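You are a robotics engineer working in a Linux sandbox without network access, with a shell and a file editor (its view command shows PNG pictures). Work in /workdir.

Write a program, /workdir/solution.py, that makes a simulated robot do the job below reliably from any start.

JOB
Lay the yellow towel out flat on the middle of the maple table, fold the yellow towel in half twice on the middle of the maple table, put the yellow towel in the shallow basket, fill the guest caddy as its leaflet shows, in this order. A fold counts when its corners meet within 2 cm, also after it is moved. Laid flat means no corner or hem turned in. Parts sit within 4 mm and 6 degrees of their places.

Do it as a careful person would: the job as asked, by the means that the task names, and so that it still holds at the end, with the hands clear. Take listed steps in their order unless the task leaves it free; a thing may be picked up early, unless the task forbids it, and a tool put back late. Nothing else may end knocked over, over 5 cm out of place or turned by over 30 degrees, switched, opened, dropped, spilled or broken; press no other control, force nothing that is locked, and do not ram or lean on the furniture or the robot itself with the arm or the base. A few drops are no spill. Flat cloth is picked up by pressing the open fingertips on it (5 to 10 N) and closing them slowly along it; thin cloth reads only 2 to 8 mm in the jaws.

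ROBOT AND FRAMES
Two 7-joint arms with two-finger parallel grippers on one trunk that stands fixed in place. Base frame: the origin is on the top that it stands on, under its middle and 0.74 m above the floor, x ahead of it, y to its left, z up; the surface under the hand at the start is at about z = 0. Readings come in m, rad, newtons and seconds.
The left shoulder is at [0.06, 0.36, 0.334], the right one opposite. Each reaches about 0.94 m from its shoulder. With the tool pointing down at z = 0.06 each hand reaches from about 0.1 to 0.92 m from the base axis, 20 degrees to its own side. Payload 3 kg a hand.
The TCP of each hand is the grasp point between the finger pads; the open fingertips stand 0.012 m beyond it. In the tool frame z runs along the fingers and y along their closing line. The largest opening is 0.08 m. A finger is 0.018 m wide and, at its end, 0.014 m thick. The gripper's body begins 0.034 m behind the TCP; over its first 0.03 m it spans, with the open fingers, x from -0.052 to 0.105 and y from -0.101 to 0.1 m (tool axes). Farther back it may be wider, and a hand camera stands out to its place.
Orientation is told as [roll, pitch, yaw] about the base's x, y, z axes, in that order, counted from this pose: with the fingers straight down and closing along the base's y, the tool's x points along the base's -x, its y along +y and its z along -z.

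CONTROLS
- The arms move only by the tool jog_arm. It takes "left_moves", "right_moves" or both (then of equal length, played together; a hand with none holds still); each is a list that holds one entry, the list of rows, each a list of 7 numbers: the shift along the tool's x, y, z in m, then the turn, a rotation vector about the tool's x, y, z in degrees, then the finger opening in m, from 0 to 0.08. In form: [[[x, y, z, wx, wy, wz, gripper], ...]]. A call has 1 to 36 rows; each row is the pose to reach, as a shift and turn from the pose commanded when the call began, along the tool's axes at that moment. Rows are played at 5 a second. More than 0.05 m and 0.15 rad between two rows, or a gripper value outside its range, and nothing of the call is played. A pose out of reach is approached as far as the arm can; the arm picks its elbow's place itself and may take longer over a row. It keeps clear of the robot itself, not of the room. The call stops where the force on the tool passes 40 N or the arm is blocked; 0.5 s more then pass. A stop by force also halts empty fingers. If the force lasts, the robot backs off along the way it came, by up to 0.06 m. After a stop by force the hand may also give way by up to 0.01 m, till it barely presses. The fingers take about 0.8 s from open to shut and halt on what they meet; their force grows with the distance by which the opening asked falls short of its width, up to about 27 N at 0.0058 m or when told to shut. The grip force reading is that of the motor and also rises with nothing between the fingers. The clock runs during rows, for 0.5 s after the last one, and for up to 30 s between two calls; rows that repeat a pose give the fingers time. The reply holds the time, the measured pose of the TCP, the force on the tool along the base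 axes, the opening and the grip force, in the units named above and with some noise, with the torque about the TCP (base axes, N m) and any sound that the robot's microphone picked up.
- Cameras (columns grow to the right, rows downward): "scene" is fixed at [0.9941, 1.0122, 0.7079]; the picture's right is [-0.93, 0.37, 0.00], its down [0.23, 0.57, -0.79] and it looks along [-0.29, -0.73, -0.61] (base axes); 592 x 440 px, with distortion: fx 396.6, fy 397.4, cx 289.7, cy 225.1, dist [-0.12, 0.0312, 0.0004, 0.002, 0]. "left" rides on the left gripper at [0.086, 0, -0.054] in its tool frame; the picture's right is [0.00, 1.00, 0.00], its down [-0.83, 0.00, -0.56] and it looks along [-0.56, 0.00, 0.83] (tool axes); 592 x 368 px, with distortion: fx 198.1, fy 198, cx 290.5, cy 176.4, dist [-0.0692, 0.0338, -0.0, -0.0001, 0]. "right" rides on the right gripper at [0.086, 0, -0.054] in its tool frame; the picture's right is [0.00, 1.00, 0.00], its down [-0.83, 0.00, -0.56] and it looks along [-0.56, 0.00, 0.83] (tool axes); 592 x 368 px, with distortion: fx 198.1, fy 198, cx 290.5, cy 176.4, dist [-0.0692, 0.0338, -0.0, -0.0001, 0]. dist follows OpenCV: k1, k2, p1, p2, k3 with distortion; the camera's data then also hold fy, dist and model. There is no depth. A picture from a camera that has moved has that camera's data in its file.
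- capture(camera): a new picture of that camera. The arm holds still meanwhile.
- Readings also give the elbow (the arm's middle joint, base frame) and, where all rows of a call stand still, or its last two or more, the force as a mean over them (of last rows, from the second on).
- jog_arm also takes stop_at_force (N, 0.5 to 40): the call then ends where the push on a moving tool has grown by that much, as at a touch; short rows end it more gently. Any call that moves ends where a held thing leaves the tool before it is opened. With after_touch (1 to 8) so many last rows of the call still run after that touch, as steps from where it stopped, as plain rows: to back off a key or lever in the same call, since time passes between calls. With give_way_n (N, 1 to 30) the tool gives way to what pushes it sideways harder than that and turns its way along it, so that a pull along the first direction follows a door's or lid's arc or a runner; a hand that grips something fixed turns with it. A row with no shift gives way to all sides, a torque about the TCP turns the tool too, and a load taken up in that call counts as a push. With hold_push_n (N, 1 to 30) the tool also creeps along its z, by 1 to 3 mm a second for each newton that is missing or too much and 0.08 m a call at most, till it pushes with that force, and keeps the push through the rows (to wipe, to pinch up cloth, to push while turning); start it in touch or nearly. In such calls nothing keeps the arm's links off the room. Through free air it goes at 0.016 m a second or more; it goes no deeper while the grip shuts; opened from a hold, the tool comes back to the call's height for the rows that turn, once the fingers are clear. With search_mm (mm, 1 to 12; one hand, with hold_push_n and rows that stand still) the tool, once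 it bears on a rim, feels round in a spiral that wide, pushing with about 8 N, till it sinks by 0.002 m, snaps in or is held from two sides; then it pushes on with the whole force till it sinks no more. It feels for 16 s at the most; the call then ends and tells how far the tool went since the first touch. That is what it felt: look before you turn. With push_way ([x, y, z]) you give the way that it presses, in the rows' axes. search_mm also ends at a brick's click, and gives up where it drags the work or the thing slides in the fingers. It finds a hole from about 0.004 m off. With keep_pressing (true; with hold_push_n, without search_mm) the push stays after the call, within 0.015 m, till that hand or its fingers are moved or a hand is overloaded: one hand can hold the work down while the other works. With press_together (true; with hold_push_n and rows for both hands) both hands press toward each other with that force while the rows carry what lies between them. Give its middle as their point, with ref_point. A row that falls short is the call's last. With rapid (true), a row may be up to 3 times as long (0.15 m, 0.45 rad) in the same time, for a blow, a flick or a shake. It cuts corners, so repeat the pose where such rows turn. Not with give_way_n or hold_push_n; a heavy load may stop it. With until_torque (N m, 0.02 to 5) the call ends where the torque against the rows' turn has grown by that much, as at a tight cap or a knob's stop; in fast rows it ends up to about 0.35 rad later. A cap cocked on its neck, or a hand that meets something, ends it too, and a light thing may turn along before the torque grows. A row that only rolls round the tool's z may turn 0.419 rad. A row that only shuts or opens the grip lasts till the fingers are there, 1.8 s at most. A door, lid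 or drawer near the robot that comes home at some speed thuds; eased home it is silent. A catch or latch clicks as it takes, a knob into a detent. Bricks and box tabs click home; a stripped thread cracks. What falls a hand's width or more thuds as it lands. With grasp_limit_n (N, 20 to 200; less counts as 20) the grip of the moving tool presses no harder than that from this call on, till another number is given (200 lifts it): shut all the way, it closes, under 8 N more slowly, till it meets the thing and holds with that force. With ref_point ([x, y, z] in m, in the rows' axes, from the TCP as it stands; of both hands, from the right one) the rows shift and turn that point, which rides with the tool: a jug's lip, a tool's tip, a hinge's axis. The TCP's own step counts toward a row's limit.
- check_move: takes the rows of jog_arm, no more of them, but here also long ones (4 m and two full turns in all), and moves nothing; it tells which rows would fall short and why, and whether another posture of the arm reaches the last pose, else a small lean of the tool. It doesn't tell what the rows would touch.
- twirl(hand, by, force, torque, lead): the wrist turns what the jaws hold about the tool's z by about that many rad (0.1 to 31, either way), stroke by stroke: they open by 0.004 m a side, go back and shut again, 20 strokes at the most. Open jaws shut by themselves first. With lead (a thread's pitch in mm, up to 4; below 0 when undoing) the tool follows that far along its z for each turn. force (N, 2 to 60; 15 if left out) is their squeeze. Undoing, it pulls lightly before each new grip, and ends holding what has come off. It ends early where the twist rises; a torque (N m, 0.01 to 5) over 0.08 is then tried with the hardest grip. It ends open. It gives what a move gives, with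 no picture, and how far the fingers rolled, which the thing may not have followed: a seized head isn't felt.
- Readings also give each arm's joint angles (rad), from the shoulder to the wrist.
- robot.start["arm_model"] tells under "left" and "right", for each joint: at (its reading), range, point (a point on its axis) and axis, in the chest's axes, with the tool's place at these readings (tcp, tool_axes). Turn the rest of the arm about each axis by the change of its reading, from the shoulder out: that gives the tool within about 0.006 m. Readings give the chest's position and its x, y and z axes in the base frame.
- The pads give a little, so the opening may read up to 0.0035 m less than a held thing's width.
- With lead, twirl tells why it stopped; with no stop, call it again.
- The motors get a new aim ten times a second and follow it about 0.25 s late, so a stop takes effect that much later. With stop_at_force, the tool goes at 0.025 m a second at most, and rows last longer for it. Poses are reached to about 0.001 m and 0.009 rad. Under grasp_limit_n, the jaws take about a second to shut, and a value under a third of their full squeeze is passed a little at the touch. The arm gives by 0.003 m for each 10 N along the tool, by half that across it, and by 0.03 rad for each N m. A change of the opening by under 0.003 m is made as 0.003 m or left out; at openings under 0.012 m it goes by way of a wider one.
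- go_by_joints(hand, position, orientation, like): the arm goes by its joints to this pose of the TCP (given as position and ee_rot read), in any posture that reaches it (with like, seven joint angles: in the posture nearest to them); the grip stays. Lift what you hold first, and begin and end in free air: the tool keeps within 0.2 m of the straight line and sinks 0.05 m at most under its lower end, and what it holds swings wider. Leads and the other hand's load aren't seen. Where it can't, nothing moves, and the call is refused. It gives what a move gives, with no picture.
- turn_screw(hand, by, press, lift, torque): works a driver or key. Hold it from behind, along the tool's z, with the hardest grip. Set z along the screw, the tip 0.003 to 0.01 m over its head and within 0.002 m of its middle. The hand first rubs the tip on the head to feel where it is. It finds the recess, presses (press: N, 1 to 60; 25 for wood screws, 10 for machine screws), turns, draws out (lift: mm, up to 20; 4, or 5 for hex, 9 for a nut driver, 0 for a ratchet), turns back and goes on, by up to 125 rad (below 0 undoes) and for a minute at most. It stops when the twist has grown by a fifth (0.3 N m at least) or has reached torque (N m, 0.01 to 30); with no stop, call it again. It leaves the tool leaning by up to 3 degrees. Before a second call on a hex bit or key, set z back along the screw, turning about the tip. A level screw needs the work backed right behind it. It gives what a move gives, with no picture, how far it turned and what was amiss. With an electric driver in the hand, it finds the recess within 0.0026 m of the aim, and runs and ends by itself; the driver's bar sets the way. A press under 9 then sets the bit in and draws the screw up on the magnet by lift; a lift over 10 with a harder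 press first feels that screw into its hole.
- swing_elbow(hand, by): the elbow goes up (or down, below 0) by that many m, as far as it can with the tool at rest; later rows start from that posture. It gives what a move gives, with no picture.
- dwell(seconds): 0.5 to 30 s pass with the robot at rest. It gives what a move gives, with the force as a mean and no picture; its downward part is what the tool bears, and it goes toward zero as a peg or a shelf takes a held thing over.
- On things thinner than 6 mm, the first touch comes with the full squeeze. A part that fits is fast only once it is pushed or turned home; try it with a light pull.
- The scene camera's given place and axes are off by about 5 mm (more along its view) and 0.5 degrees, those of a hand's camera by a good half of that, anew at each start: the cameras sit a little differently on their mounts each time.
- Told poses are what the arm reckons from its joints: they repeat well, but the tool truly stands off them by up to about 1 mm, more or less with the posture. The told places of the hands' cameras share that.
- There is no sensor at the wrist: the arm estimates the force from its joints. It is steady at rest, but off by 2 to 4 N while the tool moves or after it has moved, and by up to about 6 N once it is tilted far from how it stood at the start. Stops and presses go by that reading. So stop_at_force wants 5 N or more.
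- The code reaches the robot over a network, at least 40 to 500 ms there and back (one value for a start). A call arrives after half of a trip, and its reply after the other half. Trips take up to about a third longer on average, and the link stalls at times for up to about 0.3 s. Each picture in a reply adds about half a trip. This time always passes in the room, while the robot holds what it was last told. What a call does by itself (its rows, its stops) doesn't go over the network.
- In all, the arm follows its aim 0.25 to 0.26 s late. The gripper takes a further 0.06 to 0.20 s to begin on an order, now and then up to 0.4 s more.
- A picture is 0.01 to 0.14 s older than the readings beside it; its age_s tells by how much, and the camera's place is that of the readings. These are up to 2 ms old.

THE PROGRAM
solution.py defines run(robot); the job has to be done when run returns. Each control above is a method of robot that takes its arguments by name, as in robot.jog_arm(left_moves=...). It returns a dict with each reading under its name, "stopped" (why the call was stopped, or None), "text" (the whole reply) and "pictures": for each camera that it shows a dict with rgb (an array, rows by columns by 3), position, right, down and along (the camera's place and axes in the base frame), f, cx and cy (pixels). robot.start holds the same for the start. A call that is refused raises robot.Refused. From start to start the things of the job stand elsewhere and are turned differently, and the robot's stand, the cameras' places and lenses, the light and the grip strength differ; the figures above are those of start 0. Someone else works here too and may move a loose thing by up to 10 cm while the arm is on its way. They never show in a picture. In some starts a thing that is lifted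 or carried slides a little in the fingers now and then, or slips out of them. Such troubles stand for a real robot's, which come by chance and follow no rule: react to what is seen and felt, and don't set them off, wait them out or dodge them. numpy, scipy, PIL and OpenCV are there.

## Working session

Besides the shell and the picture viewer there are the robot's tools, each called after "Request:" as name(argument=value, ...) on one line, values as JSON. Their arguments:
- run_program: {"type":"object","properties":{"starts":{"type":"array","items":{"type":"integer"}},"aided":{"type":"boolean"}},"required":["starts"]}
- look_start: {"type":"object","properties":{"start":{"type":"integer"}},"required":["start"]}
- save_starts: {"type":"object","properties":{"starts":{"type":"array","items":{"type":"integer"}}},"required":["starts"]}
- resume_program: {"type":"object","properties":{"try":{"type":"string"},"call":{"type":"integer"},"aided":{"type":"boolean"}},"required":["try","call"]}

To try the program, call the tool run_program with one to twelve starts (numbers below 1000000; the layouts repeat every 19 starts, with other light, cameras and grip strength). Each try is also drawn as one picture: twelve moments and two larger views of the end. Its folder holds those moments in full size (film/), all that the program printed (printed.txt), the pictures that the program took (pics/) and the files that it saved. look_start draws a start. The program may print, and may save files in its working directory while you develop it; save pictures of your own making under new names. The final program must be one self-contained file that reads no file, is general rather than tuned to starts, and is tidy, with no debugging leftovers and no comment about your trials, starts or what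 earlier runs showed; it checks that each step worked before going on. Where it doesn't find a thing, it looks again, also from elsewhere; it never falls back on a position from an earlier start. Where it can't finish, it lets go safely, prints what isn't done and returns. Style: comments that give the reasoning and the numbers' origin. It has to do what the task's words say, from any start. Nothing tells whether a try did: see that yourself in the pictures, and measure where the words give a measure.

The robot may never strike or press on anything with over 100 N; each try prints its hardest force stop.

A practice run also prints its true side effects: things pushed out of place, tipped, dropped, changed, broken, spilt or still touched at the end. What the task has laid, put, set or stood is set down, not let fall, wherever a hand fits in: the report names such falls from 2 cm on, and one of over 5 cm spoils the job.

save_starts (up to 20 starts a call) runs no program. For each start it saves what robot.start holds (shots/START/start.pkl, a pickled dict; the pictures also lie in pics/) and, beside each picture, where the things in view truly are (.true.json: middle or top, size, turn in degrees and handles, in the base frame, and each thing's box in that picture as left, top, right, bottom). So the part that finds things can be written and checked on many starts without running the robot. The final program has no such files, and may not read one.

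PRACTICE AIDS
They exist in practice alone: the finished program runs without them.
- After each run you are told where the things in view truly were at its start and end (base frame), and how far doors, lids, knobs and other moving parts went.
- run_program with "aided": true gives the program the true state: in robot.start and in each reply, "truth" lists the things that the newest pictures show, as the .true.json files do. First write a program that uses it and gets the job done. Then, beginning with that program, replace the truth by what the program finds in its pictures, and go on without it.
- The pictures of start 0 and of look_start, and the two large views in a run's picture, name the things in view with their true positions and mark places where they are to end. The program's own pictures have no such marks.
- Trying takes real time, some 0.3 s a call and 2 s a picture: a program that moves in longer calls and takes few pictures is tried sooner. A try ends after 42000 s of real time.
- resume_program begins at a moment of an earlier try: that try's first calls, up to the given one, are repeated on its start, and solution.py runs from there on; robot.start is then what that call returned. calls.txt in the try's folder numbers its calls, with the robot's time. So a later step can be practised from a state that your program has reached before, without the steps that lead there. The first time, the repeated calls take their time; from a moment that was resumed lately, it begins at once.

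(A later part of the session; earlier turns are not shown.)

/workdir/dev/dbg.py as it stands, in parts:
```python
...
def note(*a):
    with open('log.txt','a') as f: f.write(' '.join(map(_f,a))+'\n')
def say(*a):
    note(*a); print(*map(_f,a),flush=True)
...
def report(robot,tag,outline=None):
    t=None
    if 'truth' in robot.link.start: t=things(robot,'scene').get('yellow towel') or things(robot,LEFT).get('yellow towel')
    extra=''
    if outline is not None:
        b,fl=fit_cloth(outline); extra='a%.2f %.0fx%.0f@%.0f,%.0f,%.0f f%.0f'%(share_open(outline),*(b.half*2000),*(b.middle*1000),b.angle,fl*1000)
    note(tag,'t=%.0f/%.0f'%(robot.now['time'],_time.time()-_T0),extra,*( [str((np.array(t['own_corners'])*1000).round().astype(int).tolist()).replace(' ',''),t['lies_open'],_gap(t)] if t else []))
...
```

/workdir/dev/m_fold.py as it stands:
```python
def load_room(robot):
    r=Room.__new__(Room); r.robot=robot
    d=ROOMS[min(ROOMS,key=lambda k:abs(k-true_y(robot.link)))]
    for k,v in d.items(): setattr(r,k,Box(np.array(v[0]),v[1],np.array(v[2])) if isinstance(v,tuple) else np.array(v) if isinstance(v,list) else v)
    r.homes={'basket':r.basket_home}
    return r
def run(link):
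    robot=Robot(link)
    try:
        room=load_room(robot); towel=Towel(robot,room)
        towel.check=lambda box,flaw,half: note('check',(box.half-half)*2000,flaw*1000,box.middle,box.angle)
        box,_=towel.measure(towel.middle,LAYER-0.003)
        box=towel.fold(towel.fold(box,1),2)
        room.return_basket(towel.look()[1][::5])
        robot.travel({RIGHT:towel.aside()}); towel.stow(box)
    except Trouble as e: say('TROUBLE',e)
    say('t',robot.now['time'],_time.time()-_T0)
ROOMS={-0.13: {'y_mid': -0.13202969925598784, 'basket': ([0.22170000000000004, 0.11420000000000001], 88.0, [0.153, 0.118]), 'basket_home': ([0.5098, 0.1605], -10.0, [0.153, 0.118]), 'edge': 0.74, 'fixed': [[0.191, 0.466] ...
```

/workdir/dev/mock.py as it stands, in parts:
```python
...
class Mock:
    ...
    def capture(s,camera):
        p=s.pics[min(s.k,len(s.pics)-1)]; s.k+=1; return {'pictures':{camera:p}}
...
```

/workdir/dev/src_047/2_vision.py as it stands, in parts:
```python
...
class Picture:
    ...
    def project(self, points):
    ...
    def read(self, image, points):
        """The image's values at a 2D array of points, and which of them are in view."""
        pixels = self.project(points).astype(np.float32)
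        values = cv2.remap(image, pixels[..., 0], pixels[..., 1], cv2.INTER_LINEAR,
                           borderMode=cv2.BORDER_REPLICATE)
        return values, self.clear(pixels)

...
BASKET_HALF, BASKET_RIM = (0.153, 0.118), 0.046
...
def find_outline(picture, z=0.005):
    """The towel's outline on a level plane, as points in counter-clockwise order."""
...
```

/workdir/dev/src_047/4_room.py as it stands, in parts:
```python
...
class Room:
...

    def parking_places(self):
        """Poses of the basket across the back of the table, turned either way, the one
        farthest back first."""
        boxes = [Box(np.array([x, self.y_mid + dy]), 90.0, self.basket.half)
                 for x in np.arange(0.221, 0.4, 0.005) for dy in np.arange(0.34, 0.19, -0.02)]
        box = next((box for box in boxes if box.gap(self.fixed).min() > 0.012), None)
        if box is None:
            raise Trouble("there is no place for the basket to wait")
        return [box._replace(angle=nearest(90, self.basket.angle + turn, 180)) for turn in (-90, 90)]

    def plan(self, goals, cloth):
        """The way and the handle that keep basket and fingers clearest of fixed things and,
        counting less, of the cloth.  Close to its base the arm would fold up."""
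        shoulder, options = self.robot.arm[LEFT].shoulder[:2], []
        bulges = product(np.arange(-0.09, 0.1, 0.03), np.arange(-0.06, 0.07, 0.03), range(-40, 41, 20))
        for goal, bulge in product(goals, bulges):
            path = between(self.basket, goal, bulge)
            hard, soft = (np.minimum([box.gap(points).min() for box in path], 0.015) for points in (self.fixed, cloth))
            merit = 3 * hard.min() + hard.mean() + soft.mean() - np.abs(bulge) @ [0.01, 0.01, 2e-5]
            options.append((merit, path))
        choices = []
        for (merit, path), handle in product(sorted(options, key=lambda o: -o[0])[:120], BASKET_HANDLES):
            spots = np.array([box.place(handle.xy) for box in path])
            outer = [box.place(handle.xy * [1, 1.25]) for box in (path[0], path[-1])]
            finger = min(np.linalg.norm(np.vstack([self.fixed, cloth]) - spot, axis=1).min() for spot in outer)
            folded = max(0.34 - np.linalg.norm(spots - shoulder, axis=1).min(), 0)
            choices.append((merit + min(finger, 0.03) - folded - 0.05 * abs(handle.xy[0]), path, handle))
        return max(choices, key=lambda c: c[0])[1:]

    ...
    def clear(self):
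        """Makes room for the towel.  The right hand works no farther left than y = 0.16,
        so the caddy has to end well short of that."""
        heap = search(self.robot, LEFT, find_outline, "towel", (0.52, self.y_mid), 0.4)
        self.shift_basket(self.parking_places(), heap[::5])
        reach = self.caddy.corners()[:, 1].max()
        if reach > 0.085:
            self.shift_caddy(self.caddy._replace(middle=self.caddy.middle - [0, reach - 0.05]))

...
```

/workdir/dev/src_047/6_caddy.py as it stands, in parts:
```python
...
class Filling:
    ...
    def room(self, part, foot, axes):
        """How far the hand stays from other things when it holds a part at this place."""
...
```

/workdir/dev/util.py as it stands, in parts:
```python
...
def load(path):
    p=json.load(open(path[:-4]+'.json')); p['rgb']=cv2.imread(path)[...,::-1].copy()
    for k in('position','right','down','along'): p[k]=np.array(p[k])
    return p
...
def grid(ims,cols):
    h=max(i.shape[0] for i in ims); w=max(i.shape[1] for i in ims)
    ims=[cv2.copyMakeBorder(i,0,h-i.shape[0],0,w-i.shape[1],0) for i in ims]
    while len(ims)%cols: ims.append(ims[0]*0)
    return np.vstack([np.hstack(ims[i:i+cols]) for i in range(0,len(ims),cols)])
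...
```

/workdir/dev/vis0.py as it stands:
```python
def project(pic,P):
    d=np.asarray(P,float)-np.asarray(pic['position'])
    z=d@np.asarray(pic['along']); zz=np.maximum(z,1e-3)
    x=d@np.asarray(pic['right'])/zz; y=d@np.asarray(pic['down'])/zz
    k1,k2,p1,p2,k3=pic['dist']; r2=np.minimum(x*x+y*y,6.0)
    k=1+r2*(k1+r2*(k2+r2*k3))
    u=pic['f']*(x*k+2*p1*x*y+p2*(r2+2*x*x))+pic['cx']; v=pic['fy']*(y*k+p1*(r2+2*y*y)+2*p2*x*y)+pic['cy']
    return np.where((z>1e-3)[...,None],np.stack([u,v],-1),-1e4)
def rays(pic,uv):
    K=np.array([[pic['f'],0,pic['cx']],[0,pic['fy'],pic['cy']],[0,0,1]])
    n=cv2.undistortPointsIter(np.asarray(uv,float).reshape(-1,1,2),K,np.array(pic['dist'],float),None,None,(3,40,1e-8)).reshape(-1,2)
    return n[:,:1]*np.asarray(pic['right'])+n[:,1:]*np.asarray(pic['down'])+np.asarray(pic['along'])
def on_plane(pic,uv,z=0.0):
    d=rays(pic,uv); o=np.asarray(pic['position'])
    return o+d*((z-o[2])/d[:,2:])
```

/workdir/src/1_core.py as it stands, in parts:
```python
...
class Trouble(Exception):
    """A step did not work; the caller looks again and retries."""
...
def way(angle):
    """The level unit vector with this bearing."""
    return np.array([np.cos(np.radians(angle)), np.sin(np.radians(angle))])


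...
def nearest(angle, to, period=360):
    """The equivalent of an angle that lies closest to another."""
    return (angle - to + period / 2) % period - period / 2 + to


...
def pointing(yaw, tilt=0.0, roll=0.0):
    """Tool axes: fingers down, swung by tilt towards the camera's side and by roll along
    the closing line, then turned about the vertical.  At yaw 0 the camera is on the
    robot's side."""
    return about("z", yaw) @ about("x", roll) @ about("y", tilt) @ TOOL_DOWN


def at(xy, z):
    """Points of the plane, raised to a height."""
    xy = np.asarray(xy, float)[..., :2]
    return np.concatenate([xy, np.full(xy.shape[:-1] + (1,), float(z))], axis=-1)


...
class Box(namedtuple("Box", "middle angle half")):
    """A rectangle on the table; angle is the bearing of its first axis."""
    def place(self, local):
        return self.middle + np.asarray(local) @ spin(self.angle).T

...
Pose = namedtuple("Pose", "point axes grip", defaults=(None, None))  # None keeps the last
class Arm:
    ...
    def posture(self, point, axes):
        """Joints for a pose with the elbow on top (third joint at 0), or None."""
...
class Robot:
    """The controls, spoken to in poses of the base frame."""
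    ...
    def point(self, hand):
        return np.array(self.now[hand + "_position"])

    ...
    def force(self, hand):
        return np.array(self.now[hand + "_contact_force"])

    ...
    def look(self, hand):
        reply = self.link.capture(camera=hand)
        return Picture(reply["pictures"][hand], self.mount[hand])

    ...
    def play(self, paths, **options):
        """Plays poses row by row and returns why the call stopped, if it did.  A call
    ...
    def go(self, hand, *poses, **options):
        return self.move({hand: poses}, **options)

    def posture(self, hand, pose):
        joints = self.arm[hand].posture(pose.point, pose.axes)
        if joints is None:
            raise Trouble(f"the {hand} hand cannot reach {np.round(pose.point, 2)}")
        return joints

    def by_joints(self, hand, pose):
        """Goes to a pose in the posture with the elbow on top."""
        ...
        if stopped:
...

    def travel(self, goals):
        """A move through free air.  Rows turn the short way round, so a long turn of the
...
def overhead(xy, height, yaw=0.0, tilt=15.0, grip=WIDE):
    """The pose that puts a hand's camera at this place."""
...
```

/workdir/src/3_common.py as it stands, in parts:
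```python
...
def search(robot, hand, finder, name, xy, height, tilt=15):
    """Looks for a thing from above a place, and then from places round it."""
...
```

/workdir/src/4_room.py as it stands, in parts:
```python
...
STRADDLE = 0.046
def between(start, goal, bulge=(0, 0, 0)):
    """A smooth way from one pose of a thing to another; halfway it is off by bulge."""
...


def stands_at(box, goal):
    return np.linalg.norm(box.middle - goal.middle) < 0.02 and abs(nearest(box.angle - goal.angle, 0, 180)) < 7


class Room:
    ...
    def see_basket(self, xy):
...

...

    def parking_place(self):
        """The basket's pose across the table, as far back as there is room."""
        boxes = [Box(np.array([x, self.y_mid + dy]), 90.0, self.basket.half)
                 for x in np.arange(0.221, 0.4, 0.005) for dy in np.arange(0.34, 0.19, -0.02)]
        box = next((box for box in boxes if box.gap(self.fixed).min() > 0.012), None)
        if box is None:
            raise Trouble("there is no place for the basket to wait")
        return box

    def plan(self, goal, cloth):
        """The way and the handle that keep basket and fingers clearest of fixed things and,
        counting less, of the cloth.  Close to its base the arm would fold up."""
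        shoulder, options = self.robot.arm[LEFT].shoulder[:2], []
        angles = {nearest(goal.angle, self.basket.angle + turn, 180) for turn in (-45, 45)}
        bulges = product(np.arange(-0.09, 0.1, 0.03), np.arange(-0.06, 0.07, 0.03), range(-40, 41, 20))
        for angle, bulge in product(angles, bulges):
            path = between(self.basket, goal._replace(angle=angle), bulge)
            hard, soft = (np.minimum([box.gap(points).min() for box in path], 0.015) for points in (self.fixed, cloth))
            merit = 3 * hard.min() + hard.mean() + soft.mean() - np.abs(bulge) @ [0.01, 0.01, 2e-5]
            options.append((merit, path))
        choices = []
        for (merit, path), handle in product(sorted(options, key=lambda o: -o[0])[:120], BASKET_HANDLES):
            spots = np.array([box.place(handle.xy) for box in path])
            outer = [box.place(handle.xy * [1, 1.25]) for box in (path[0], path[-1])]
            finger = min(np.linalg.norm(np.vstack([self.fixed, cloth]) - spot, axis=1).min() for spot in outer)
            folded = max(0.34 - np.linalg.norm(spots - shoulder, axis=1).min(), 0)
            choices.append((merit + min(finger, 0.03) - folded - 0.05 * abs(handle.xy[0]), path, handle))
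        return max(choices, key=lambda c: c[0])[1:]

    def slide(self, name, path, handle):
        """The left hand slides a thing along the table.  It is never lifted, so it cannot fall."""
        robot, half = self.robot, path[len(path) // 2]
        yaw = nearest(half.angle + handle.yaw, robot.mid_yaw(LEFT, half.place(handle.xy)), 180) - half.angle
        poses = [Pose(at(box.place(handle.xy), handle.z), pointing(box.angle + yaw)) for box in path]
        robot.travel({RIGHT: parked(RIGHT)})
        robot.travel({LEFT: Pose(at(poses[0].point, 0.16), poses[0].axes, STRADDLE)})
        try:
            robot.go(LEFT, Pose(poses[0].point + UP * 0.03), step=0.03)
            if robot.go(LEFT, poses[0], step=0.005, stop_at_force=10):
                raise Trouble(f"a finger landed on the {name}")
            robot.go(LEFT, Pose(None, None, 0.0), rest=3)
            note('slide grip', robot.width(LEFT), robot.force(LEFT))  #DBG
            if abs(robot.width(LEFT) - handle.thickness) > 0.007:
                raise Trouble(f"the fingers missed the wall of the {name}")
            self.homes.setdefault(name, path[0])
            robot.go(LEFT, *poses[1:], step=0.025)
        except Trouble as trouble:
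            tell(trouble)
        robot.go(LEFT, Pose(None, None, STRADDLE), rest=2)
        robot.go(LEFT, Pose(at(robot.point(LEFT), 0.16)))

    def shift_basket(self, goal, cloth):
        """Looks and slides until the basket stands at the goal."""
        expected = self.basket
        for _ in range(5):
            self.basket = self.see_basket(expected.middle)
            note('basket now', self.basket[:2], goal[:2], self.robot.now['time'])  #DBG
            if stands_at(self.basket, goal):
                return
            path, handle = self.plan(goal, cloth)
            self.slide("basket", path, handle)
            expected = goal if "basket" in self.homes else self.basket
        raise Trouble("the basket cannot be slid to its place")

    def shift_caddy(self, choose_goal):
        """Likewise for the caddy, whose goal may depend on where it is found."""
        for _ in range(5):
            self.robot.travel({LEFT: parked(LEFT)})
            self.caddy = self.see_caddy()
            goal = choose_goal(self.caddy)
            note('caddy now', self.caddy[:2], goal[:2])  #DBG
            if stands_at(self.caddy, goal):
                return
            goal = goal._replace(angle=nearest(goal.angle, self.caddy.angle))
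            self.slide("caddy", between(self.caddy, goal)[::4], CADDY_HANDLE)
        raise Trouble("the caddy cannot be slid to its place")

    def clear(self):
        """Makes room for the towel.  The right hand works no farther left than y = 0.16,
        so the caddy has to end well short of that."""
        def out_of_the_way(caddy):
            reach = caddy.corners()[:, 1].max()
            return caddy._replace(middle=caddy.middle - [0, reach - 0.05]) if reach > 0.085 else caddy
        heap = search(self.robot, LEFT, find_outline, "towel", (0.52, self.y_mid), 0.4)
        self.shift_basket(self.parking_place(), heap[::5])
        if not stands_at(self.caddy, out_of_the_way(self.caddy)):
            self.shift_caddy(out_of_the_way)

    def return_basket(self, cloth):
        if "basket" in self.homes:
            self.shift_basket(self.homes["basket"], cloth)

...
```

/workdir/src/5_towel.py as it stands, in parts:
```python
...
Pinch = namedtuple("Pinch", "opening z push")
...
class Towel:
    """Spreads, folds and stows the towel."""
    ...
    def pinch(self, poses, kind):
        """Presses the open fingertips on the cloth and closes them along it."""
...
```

View /workdir/v/a.png

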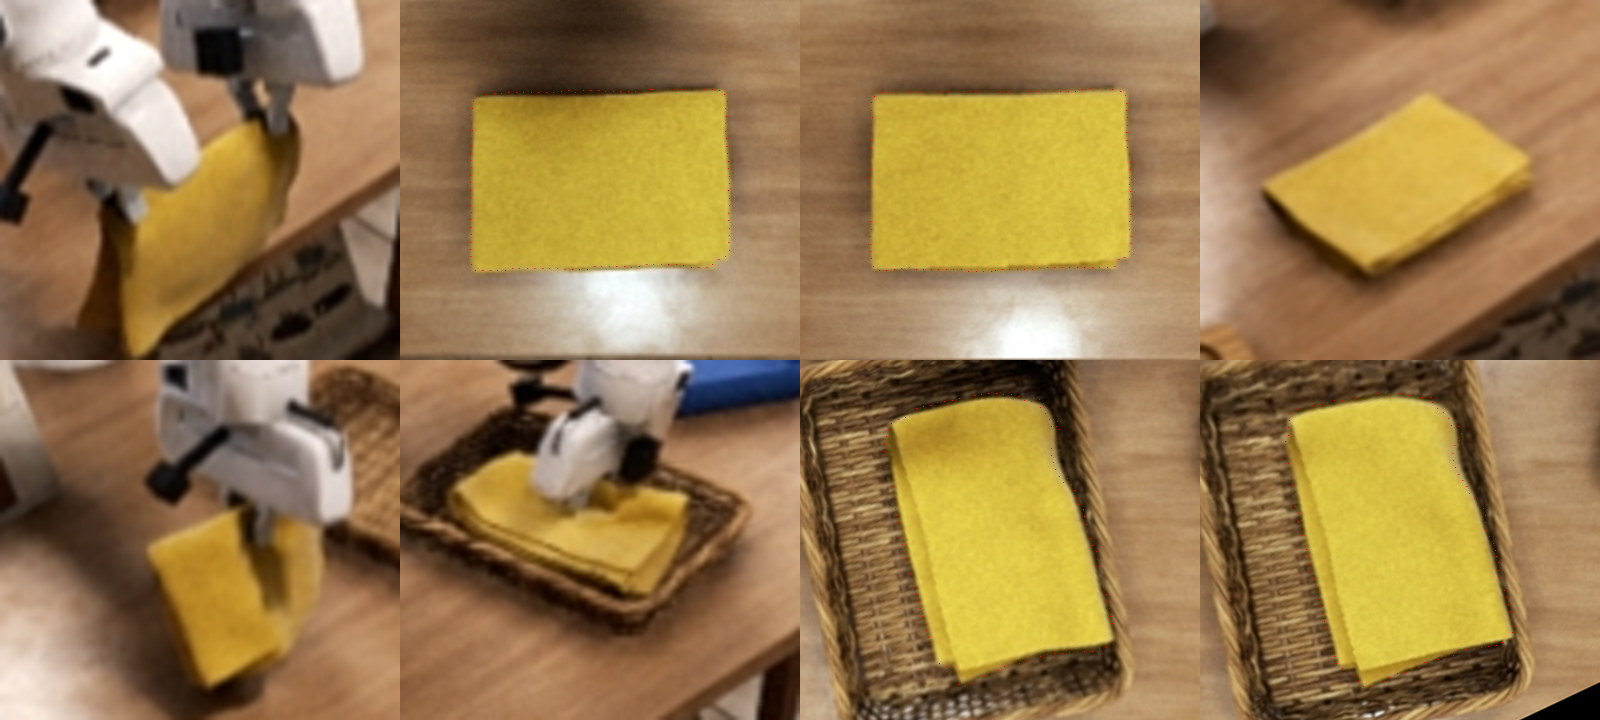

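```bash
cd /workdir; python3 - <<'E'
p='src/4_room.py'; s=open(p).read()
s=s.replace('''    def plan(self, goal, cloth):''','''    def plan(self, goals, cloth):''')
s=s.replace('''        angles = {nearest(goal.angle, self.basket.angle + turn, 180) for turn in (-45, 45)}
''','')
s=s.replace('''        for angle, bulge in product(angles, bulges):
            path = between(self.basket, goal._replace(angle=angle), bulge)''','''        for goal, bulge in product(goals, bulges):
            path = between(self.basket, goal, bulge)''')
s=s.replace('''    def parking_place(self):
        """The basket's pose across the table, as far back as there is room."""''','''    def parking_places(self):
        """The basket's poses across the table, turned either way, as far back as there is room."""''')
s=s.replace('''        return box

    def plan''','''        return [box._replace(angle=nearest(90, self.basket.angle + turn, 180)) for turn in (-45, 45)]

    def plan''')
a=s.index('    def shift_basket('); b=s.index('    def shift_caddy(')
s=s[:a]+'''    def find_basket_again(self):
        """Both ends of the basket look alike, so its angle is carried on from look to look."""
        seen = self.see_basket(self.basket.middle)
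        self.basket = seen._replace(angle=nearest(seen.angle, self.basket.angle, 180))
        return self.basket

    def shift_basket(self, goals, cloth):
        """Looks and slides until the basket stands at one of these poses."""
        for _ in range(5):
            self.find_basket_again()
            note('basket now', self.basket[:2], goals[0][:2], self.robot.now['time'])  #DBG
            if any(stands_at(self.basket, goal) for goal in goals):
                return
            self.basket = self.slide("basket", *self.plan(goals, cloth))
        raise Trouble("the basket cannot be slid to its place")

'''+s[b:]
s=s.replace('''"""The left hand slides a thing along the table.  It is never lifted, so it cannot fall."""
        robot, half = self.robot, path[len(path) // 2]''','''"""The left hand slides a thing along the table, so that it cannot fall.  Returns the
        pose of the path to which it got."""
        robot, half = self.robot, path[len(path) // 2]''')
s=s.replace('''        robot.go(LEFT, Pose(None, None, STRADDLE), rest=2)
        robot.go(LEFT, Pose(at(robot.point(LEFT), 0.16)))
''','''        robot.go(LEFT, Pose(None, None, STRADDLE), rest=2)
        robot.go(LEFT, Pose(at(robot.point(LEFT), 0.16)))
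        return min(path, key=lambda box: np.linalg.norm(box.place(handle.xy) - robot.point(LEFT)[:2]))
''')
s=s.replace("abs(nearest(box.angle - goal.angle, 0, 180)) < 7","abs(nearest(box.angle - goal.angle, 0)) < 7")
s=s.replace("self.shift_basket(self.parking_place(), heap[::5])","self.shift_basket(self.parking_places(), heap[::5])")
s=s.replace('self.shift_basket(self.homes["basket"], cloth)','self.shift_basket([self.homes["basket"]], cloth)')
open(p,'w').write(s)
s=open('dev/m_fold.py').read()
open('dev/m_stow.py','w').write(s[:s.index('def run')]+s[s.index('ROOMS='):]+'''
def run(link):
    robot=Robot(link); room=load_room(robot); towel=Towel(robot,room)
    room.basket=Box(np.array([.499,.415]),11.,np.array(BASKET_HALF)); box=Box(np.array([.584,.134]),90.9,np.array([.104,.068]))
    OPEN,PUSH,OFF=0.08,10,(0,0)
    def side(tag):
        robot.link.capture(camera='right'); report(robot,tag)
    try:
        spot=box.place(OFF); take=pointing(box.angle-180); put=pointing(room.basket.angle)
        robot.travel({RIGHT:overhead([.72,-.16],.13,125,-38,None),LEFT:Pose(at(spot,.15),take,OPEN)})
        towel.pinch({LEFT:Pose(at(spot,.032),take)},Pinch(OPEN,.032,PUSH)); z=robot.point(LEFT)[2]; side('pinch')
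        robot.go(LEFT,Pose(at(spot,.15)),step=.025,rest=1); side('hang')
        goal=room.basket.place(-np.array(OFF))
        robot.go(LEFT,Pose(at(goal,.15),put),step=.035,rest=1); side('over')
        robot.go(LEFT,Pose(at(goal,z+.008)),step=.015); side('down')
        robot.go(LEFT,*[Pose(None,None,g) for g in np.linspace(.012,OPEN,8)],rest=1); side('open')
        robot.go(LEFT,Pose(at(goal,.13)))
        robot.travel({LEFT:overhead(goal-[.03,0],.3,0,15,None)}); report(robot,'end',find_outline(robot.look(LEFT),.031))
    except Trouble as e: say('TROUBLE',e)
''')
E
python3 build.py dev/m_stow.py; grep -n -B1 -A2 " 366\.[0-9] s" runs/049_start198/calls.txt
```

```text
1547 lines
172-172 364.1 s jog_arm
173:173 366.1 s jog_arm
174:174 366.4 s capture
175-175 370.1 s jog_arm
176-176 374.3 s go_by_joints
```

```bash
cd /workdir; tail -22 solution.py | cut -c1-120 | head -5
```

```text
    r.homes={'basket':r.basket_home}
    return r
ROOMS={-0.13: {'y_mid': -0.13202969925598784, 'basket': ([0.22170000000000004, 0.11420000000000001], 88.0, [0.153, 0.118

def run(link):
```

Request:
resume_program(try="049_start198", call=174, aided=true)

```text
start 198: the program ran to its end; ended at 400 s after 24 calls; force stops 0; side effects: towel basket was pushed out of place; picture: runs/050_start198/film.png
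truly, at the start (base frame, m): yellow towel middle [0.537, 0.179, 0.022], its own corners [[0.521, 0.118, 0.003], [0.447, 0.237, 0.004], [0.508, 0.241, 0.041], [0.594, 0.086, 0.003]], 29% lying open; middle of the maple table top [0.46, 0.18, 0.0], turned 90.0 degrees; towel basket top [0.499, 0.412, 0.008], turned 100.0 degrees; bamboo guest caddy middle [0.655, -0.199, 0.008], turned -104.0 degrees; mini shampoo middle [0.421, -0.107, 0.043], turned 82.0 degrees; mini lotion middle [0.4, -0.261, 0.043], turned 82.0 degrees; mini body wash middle [0.414, -0.156, 0.043], turned 82.0 degrees; votive candle middle [0.407, -0.209, 0.025], turned 82.0 degrees; round guest dish middle [0.488, -0.13, 0.015], turned 82.0 degrees; guest cup middle [0.471, -0.259, 0.039], turned 82.0 degrees; round guest soap middle [0.481, -0.196, 0.015], turned 82.0 degrees; gray toiletry tray middle [0.447, -0.189, 0.007], turned 82.0 degrees; shallow basket middle [0.499, 0.412, 0.023], turned 100.0 degrees; guest caddy leaflet middle [0.211, -0.046, 0.133], turned 97.0 degrees; red t-shirt middle [0.347, -0.461, 0.036], its own corners (two of the hem, then the upper outer ends) [[0.426, -0.457, 0.005], [0.354, -0.465, 0.005], [0.298, -0.363, 0.005], [0.402, -0.538, 0.005]], the middle of its top edge [0.263, -0.438, 0.009], 20% lying open; small wash tub middle [0.35, -0.452, 0.023], turned 90.0 degrees
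truly, at the end (base frame, m): yellow towel middle [0.499, 0.411, 0.027], its own corners [[0.41, 0.434, 0.012], [0.416, 0.443, 0.011], [0.418, 0.473, 0.011], [0.4, 0.466, 0.029]], 23% lying open; middle of the maple table top [0.46, 0.18, 0.0], turned 90.0 degrees; towel basket top [0.497, 0.414, 0.008], turned -79.0 degrees; bamboo guest caddy middle [0.655, -0.199, 0.008], turned -104.0 degrees; mini shampoo middle [0.421, -0.107, 0.043], turned 82.0 degrees; mini lotion middle [0.4, -0.261, 0.043], turned 82.0 degrees; mini body wash middle [0.414, -0.156, 0.043], turned 82.0 degrees; votive candle middle [0.407, -0.209, 0.025], turned 82.0 degrees; round guest dish middle [0.488, -0.13, 0.015], turned 82.0 degrees; guest cup middle [0.471, -0.259, 0.039], turned 82.0 degrees; round guest soap middle [0.481, -0.196, 0.015], turned 82.0 degrees; shallow basket middle [0.497, 0.414, 0.023], turned -79.0 degrees; gray toiletry tray middle [0.447, -0.189, 0.007], turned 82.0 degrees; guest caddy leaflet middle [0.211, -0.046, 0.133], turned 97.0 degrees
```

```bash
cd /workdir; d=$(ls -d runs/* | tail -1); echo $d; grep -v merit $d/log.txt | cut -c1-200; ls $d/pics | grep png | tr '\n' ' '
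```

```text
runs/050_start198
towel plan [0.583,0.187] 0.1868 0.04682
 pinched m0 [586.8,132.9,27.1,16.7,-88.9]
pinch t=380/2563  [[632,228,3],[647,220,3],[647,221,9],[641,230,21]] 0.2 GAP4 17
hang t=382/2591  [[605,229,87],[613,222,82],[620,227,94],[629,231,117]] 0.15 GAP4 24
over t=387/2639  [[409,432,84],[415,439,83],[410,450,96],[404,460,122]] 0.14 GAP4 28
down t=390/2682  [[409,436,12],[416,444,11],[421,473,11],[408,469,29]] 0.19 GAP4 39
open t=396/2737  [[410,435,11],[416,443,11],[418,472,12],[400,465,31]] 0.22 GAP4 38
end t=399/2755 a0.22 206x128@503,414,8 f20 [[410,434,12],[416,443,11],[418,473,11],[400,466,29]] 0.23 GAP4 40
210_left.png 218_right.png 219_scene.png 221_right.png 222_scene.png 224_right.png 225_scene.png 227_right.png 228_scene.png 230_right.png 231_scene.png 234_left.png 235_scene.png 
```

```bash
cd /workdir; cat > dev/t16.py <<'E'
import sys,glob,cv2,numpy as np
from scipy import ndimage
exec(open('dev/util.py').read())
ims=[]
for d in sys.argv[1:]:
  for f in sorted(glob.glob(f'runs/{d}*/pics/*.png'))[1:]:
    if 'scene' in f: continue
    im=cv2.imread(f); hsv=cv2.cvtColor(im,cv2.COLOR_BGR2HSV); m=(hsv[...,0]>20)&(hsv[...,0]<35)&(hsv[...,1]>130)
    l,k=ndimage.label(m)
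    if not k: continue
    q=np.argwhere(l==np.bincount(l[m]).argmax()); c=(q.min(0)+q.max(0))/2; w=int(max(np.ptp(q[:,1]),np.ptp(q[:,0])*1.3)*1.25)+20
    ims.append(cv2.resize(cv2.getRectSubPix(im,(w,int(w*.75)),(c[1],c[0])),(320,240),interpolation=cv2.INTER_CUBIC))
cv2.imwrite('v/a.png',grid(ims,min(6,len(ims))))
E
python3 dev/t16.py 050
```

```text
(no output)
```

View /workdir/v/a.png

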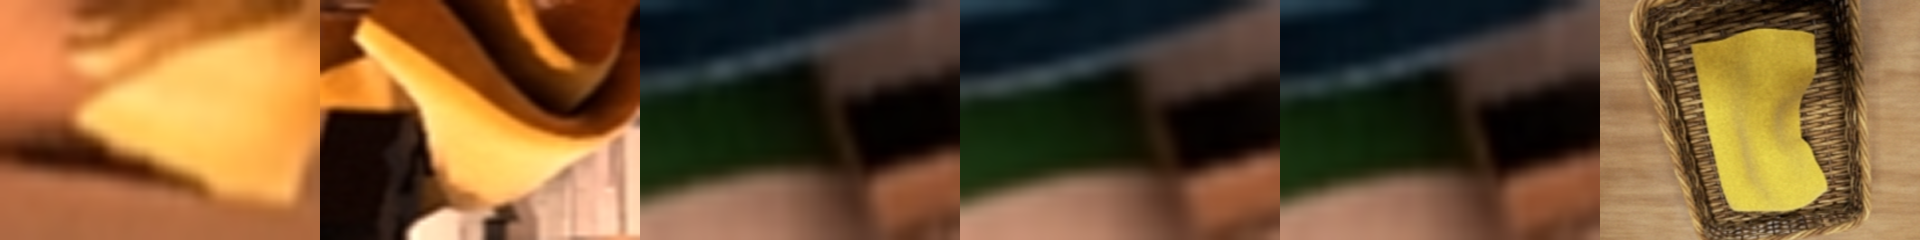

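```bash
cd /workdir; cat > dev/t16.py <<'E'
import sys,glob,cv2,numpy as np,json
exec(open('dev/util.py').read())
ims=[]
for d in sys.argv[1:]:
  fs=sorted(glob.glob(f'runs/{d}*/pics/*.png'))[1:]
  for i,f in enumerate(fs):
    if 'scene' in f: continue
    p=load(f); log=[l for l in open(os.path.dirname(f)+'/../log.txt') if ' t=' in l]
    l=log[len([g for g in fs[:i] if 'scene' not in g])]
    import re; c=np.array(eval(re.search(r'\[\[.*\]\]',l).group())).mean(0)/1000
    m=np.array([.585,.14,c[2]]) if c[1]<.3 else np.array([.5,.41,c[2]])
    u=project(p,m[None])[0]; w=int(.36*p['f']/np.linalg.norm(m-p['position']))
    im=cv2.resize(cv2.getRectSubPix(p['rgb'][...,::-1].copy(),(w,int(w*.75)),tuple(map(float,u))),(320,240),interpolation=cv2.INTER_CUBIC)
    if 'right' in f and p['down'][2]>0: im=cv2.rotate(im,cv2.ROTATE_180)
    cv2.putText(im,l.split()[0]+' '+l.split()[-1],(3,14),0,.5,(255,255,255)); ims.append(im)
cv2.imwrite('v/a.png',grid(ims,min(6,len(ims))))
E
python3 dev/t16.py 050
```

```text
(no output)
```

View /workdir/v/a.png

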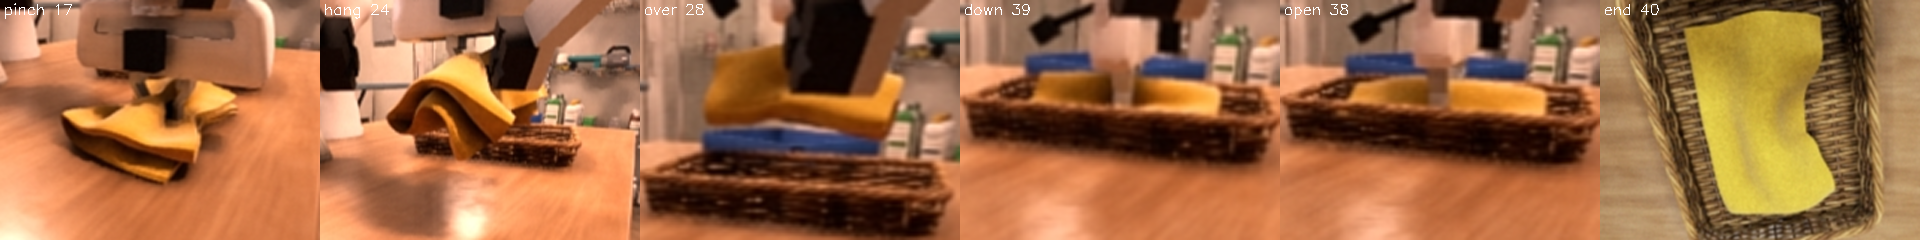

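```bash
cd /workdir; python3 - <<'E'
s=open('dev/m_stow.py').read()
open('dev/m_stow.py','w').write(s[:s.index('def run')]+'''
def run(link):
    robot=Robot(link); room=load_room(robot); towel=Towel(robot,room)
    room.basket=Box(np.array([.499,.415]),11.,np.array(BASKET_HALF)); box=Box(np.array([.584,.134]),90.9,np.array([.104,.068]))
    def side(tag):
        robot.link.capture(camera='right'); report(robot,tag)
    try:
        spot=box.place((0,0.022)); take=pointing(box.angle-180); across=room.basket.angle-90; put=pointing(room.basket.angle)
        across=room.basket.angle+90; put=pointing(room.basket.angle-180+5,-8); take=pointing(box.angle-180,-8)
        a=[(s_,t_) for s_ in (1,-1) for t_ in (-8,8)]
        take,put=min(((pointing(box.angle-90+90*s_,t_),pointing(across-180+90*s_,t_)) for s_,t_ in a),key=lambda tp:sum(robot.arm[LEFT].posture(at(xy,.03),ax) is None for xy,ax in zip((spot,room.basket.middle+[0,.05]),tp)))
        robot.travel({RIGHT:overhead([.72,-.16],.13,125,-38,None)}); robot.by_joints(LEFT,Pose(at(spot,.15),take))
        towel.pinch({LEFT:Pose(at(spot,.032),take)},Pinch(.08,.032,10)); z=robot.point(LEFT)[2]; side('pinch')
        def over(u,z,g=None): return Pose(at(room.basket.middle+u*way(across),z),put,g)
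        robot.go(LEFT,Pose(at(spot-[.03,0],.14)),step=.025); side('hang')
        robot.travel({RIGHT:overhead([.74,.05],.2,100,-25,None)})
        robot.go(LEFT,over(-.16,.14),over(-.11,.13),step=.035)
        robot.go(LEFT,over(-.085,.10),over(-.05,.085),step=.015); side('rim')
        robot.go(LEFT,over(-.02,.06),over(0,.042),over(.03,z+.009),step=.012); side('down')
        robot.go(LEFT,*[over(.03+g/2-.008,z+.012,g) for g in np.linspace(.02,.05,4)],rest=1); side('open')
        robot.go(LEFT,over(.047,.13))
        robot.travel({LEFT:overhead(room.basket.middle-[.03,0],.3,0,15,None)}); report(robot,'end',find_outline(robot.look(LEFT),.031))
    except Trouble as e: say('TROUBLE',e)
''')
E
python3 build.py dev/m_stow.py
```

```text
1552 lines
```

Request:
resume_program(try="049_start198", call=174, aided=true)

```text
start 198: the program ran to its end; ended at 407 s after 27 calls; force stops 0; side effects: towel basket was pushed out of place; picture: runs/051_start198/film.png
truly, at the start (base frame, m): yellow towel middle [0.537, 0.179, 0.022], its own corners [[0.521, 0.118, 0.003], [0.447, 0.237, 0.004], [0.508, 0.241, 0.041], [0.594, 0.086, 0.003]], 29% lying open; middle of the maple table top [0.46, 0.18, 0.0], turned 90.0 degrees; towel basket top [0.499, 0.412, 0.008], turned 100.0 degrees; bamboo guest caddy middle [0.655, -0.199, 0.008], turned -104.0 degrees; mini shampoo middle [0.421, -0.107, 0.043], turned 82.0 degrees; mini lotion middle [0.4, -0.261, 0.043], turned 82.0 degrees; mini body wash middle [0.414, -0.156, 0.043], turned 82.0 degrees; votive candle middle [0.407, -0.209, 0.025], turned 82.0 degrees; round guest dish middle [0.488, -0.13, 0.015], turned 82.0 degrees; guest cup middle [0.471, -0.259, 0.039], turned 82.0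 degrees; round guest soap middle [0.481, -0.196, 0.015], turned 82.0 degrees; gray toiletry tray middle [0.447, -0.189, 0.007], turned 82.0 degrees; shallow basket middle [0.499, 0.412, 0.023], turned 100.0 degrees; guest caddy leaflet middle [0.211, -0.046, 0.133], turned 97.0 degrees; red t-shirt middle [0.347, -0.461, 0.036], its own corners (two of the hem, then the upper outer ends) [[0.426, -0.457, 0.005], [0.354, -0.465, 0.005], [0.298, -0.363, 0.005], [0.402, -0.538, 0.005]], the middle of its top edge [0.263, -0.438, 0.009], 20% lying open; small wash tub middle [0.35, -0.452, 0.023], turned 90.0 degrees
truly, at the end (base frame, m): yellow towel middle [0.497, 0.434, 0.024], its own corners [[0.608, 0.393, 0.011], [0.592, 0.375, 0.015], [0.597, 0.38, 0.022], [0.599, 0.396, 0.032]], 23% lying open; middle of the maple table top [0.46, 0.18, 0.0], turned 90.0 degrees; towel basket top [0.497, 0.414, 0.008], turned -79.0 degrees; bamboo guest caddy middle [0.655, -0.199, 0.008], turned -104.0 degrees; mini shampoo middle [0.421, -0.107, 0.043], turned 82.0 degrees; mini lotion middle [0.4, -0.261, 0.043], turned 82.0 degrees; mini body wash middle [0.414, -0.156, 0.043], turned 82.0 degrees; votive candle middle [0.407, -0.209, 0.025], turned 82.0 degrees; round guest dish middle [0.488, -0.13, 0.015], turned 82.0 degrees; guest cup middle [0.471, -0.259, 0.039], turned 82.0 degrees; round guest soap middle [0.481, -0.196, 0.015], turned 82.0 degrees; shallow basket middle [0.497, 0.414, 0.023], turned -79.0 degrees
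```

```bash
cd /workdir; d=$(ls -d runs/* | tail -1); echo $d; grep -v merit $d/log.txt | cut -c1-200; python3 dev/t16.py $(basename $d)
```

```text
runs/051_start198
towel plan [0.583,0.187] 0.1868 0.04682
 pinched m0 [563.9,131.6,24.3,17.3,90.7]
pinch t=384/148  [[628,228,3],[644,221,4],[644,222,11],[633,230,24]] 0.2 GAP4 17
hang t=386/199  [[556,227,42],[565,217,42],[573,225,55],[578,230,79]] 0.13 GAP4 22
rim t=395/399  [[617,354,11],[608,332,21],[615,337,24],[613,347,28]] 0.17 GAP4 24
down t=399/483  [[607,384,11],[590,367,15],[595,371,21],[597,385,34]] 0.2 GAP4 24
open t=402/536  [[607,387,11],[590,370,16],[595,375,21],[596,390,33]] 0.21 GAP4 24
end t=406/558 a0.21 201x118@498,431,8 f23 [[608,393,11],[592,375,15],[597,380,22],[599,396,32]] 0.23 GAP4 24
```

View /workdir/v/a.png

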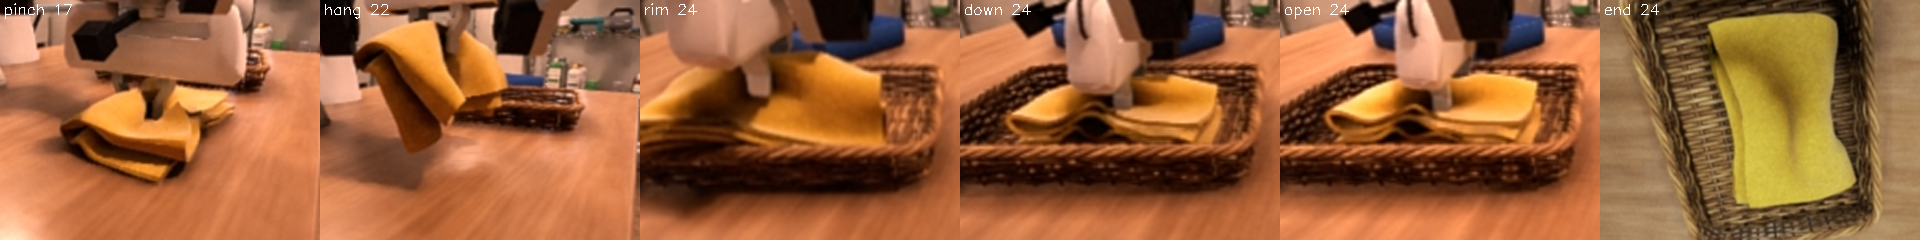

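```bash
cd /workdir; python3 - <<'E'
s=open('dev/m_stow.py').read()
a=s.index("        robot.go(LEFT,over(-.02,.06)"); b=s.index("    except Trouble")
s=s[:a]+'''        robot.go(LEFT,over(-.03,.06),over(-.015,.044),over(0,z+.01),step=.012); side('down')
        p=robot.point(LEFT); d=at(way(across),0)
        print(robot.play({LEFT:[Pose(p,put,0.)]*3+[Pose(p+d*(g-.017)/2,put,g) for g in np.linspace(.02,.08,9)]+[Pose(p+d*.0315,put,.08)]},hold_push_n=8)); note(robot.point(LEFT),robot.force(LEFT)); side('open')
        robot.go(LEFT,over(.032,.11)); side('up')
        put=pointing(room.basket.angle-90); q=room.basket.middle-.03*way(across)
        robot.go(LEFT,Pose(at(q,.11),put,.015),Pose(at(q,.04)))
        p=robot.point(LEFT)
        print(robot.play({LEFT:[Pose(p,put,.015)]*4+[Pose(p,put,g) for g in np.linspace(.02,.08,7)]},hold_push_n=4)); note(robot.point(LEFT),robot.force(LEFT)); side('smooth')
        robot.go(LEFT,Pose(at(q,.13)))
        robot.travel({LEFT:overhead(room.basket.middle-[.03,0],.3,0,15,None)}); report(robot,'end',find_outline(robot.look(LEFT),.031))
'''+s[b:]
s=s.replace("""        robot.go(LEFT,Pose(at(spot-[.03,0],.14)),step=.025); side('hang')
        robot.travel({RIGHT:overhead([.74,.05],.2,100,-25,None)})""","""        robot.go(LEFT,Pose(at(spot-[.03,0],.14)),step=.025)""").replace("overhead([.72,-.16],.13,125,-38,None)","overhead([.74,.0],.2,100,-25,None)").replace("; side('pinch')","").replace("; side('rim')","")
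open('dev/m_stow.py','w').write(s)
E
python3 build.py dev/m_stow.py
```

```text
1557 lines
```

Request:
resume_program(try="049_start198", call=174, aided=true)

```text
start 198: the program ran to its end; ended at 411 s after 27 calls; force stops 0; side effects: towel basket was pushed out of place; picture: runs/052_start198/film.png
truly, at the start (base frame, m): yellow towel middle [0.537, 0.179, 0.022], its own corners [[0.521, 0.118, 0.003], [0.447, 0.237, 0.004], [0.508, 0.241, 0.041], [0.594, 0.086, 0.003]], 29% lying open; middle of the maple table top [0.46, 0.18, 0.0], turned 90.0 degrees; towel basket top [0.499, 0.412, 0.008], turned 100.0 degrees; bamboo guest caddy middle [0.655, -0.199, 0.008], turned -104.0 degrees; mini shampoo middle [0.421, -0.107, 0.043], turned 82.0 degrees; mini lotion middle [0.4, -0.261, 0.043], turned 82.0 degrees; mini body wash middle [0.414, -0.156, 0.043], turned 82.0 degrees; votive candle middle [0.407, -0.209, 0.025], turned 82.0 degrees; round guest dish middle [0.488, -0.13, 0.015], turned 82.0 degrees; guest cup middle [0.471, -0.259, 0.039], turned 82.0 degrees; round guest soap middle [0.481, -0.196, 0.015], turned 82.0 degrees; gray toiletry tray middle [0.447, -0.189, 0.007], turned 82.0 degrees; shallow basket middle [0.499, 0.412, 0.023], turned 100.0 degrees; guest caddy leaflet middle [0.211, -0.046, 0.133], turned 97.0 degrees; red t-shirt middle [0.347, -0.461, 0.036], its own corners (two of the hem, then the upper outer ends) [[0.426, -0.457, 0.005], [0.354, -0.465, 0.005], [0.298, -0.363, 0.005], [0.402, -0.538, 0.005]], the middle of its top edge [0.263, -0.438, 0.009], 20% lying open; small wash tub middle [0.35, -0.452, 0.023], turned 90.0 degrees
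truly, at the end (base frame, m): yellow towel middle [0.506, 0.406, 0.02], its own corners [[0.618, 0.362, 0.011], [0.605, 0.344, 0.015], [0.609, 0.351, 0.022], [0.61, 0.367, 0.032]], 26% lying open; middle of the maple table top [0.46, 0.18, 0.0], turned 90.0 degrees; towel basket top [0.497, 0.414, 0.008], turned -79.0 degrees; bamboo guest caddy middle [0.655, -0.199, 0.008], turned -104.0 degrees; mini shampoo middle [0.421, -0.107, 0.043], turned 82.0 degrees; mini lotion middle [0.4, -0.261, 0.043], turned 82.0 degrees; mini body wash middle [0.414, -0.156, 0.043], turned 82.0 degrees; votive candle middle [0.407, -0.209, 0.025], turned 82.0 degrees; round guest dish middle [0.488, -0.13, 0.015], turned 82.0 degrees; guest cup middle [0.471, -0.259, 0.039], turned 82.0 degrees; round guest soap middle [0.481, -0.196, 0.015], turned 82.0 degrees; shallow basket middle [0.497, 0.414, 0.023], turned -79.0 degrees; gray toiletry tray middle [0.447, -0.189, 0.007], turned 82.0 degrees
None
None
```

```bash
cd /workdir; d=$(ls -d runs/* | tail -1); echo $d; grep -v merit $d/log.txt | cut -c1-200; python3 dev/t16.py $(basename $d)
```

```text
runs/052_start198
towel plan [0.583,0.187] 0.1868 0.04682
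 pinched m0 [564.6,131.5,24.0,16.7,90.9]
down t=391/258  [[615,358,11],[601,340,15],[606,346,22],[607,363,33]] 0.2 GAP4 24
[0.495,0.445,0.033] [-0.7,-3.3,6.1]
open t=395/345  [[617,361,11],[603,343,15],[608,349,22],[607,366,32]] 0.24 GAP4 23
up t=397/368  [[616,361,11],[602,343,15],[607,350,22],[607,367,32]] 0.25 GAP4 25
[0.505,0.385,0.036] [1.9,-0.3,4.9]
smooth t=405/452  [[618,362,11],[605,344,15],[609,350,22],[609,367,34]] 0.27 GAP4 23
end t=410/487 a0.24 205x132@506,407,9 f11 [[618,362,11],[605,344,15],[609,351,22],[610,367,32]] 0.26 GAP4 24
```

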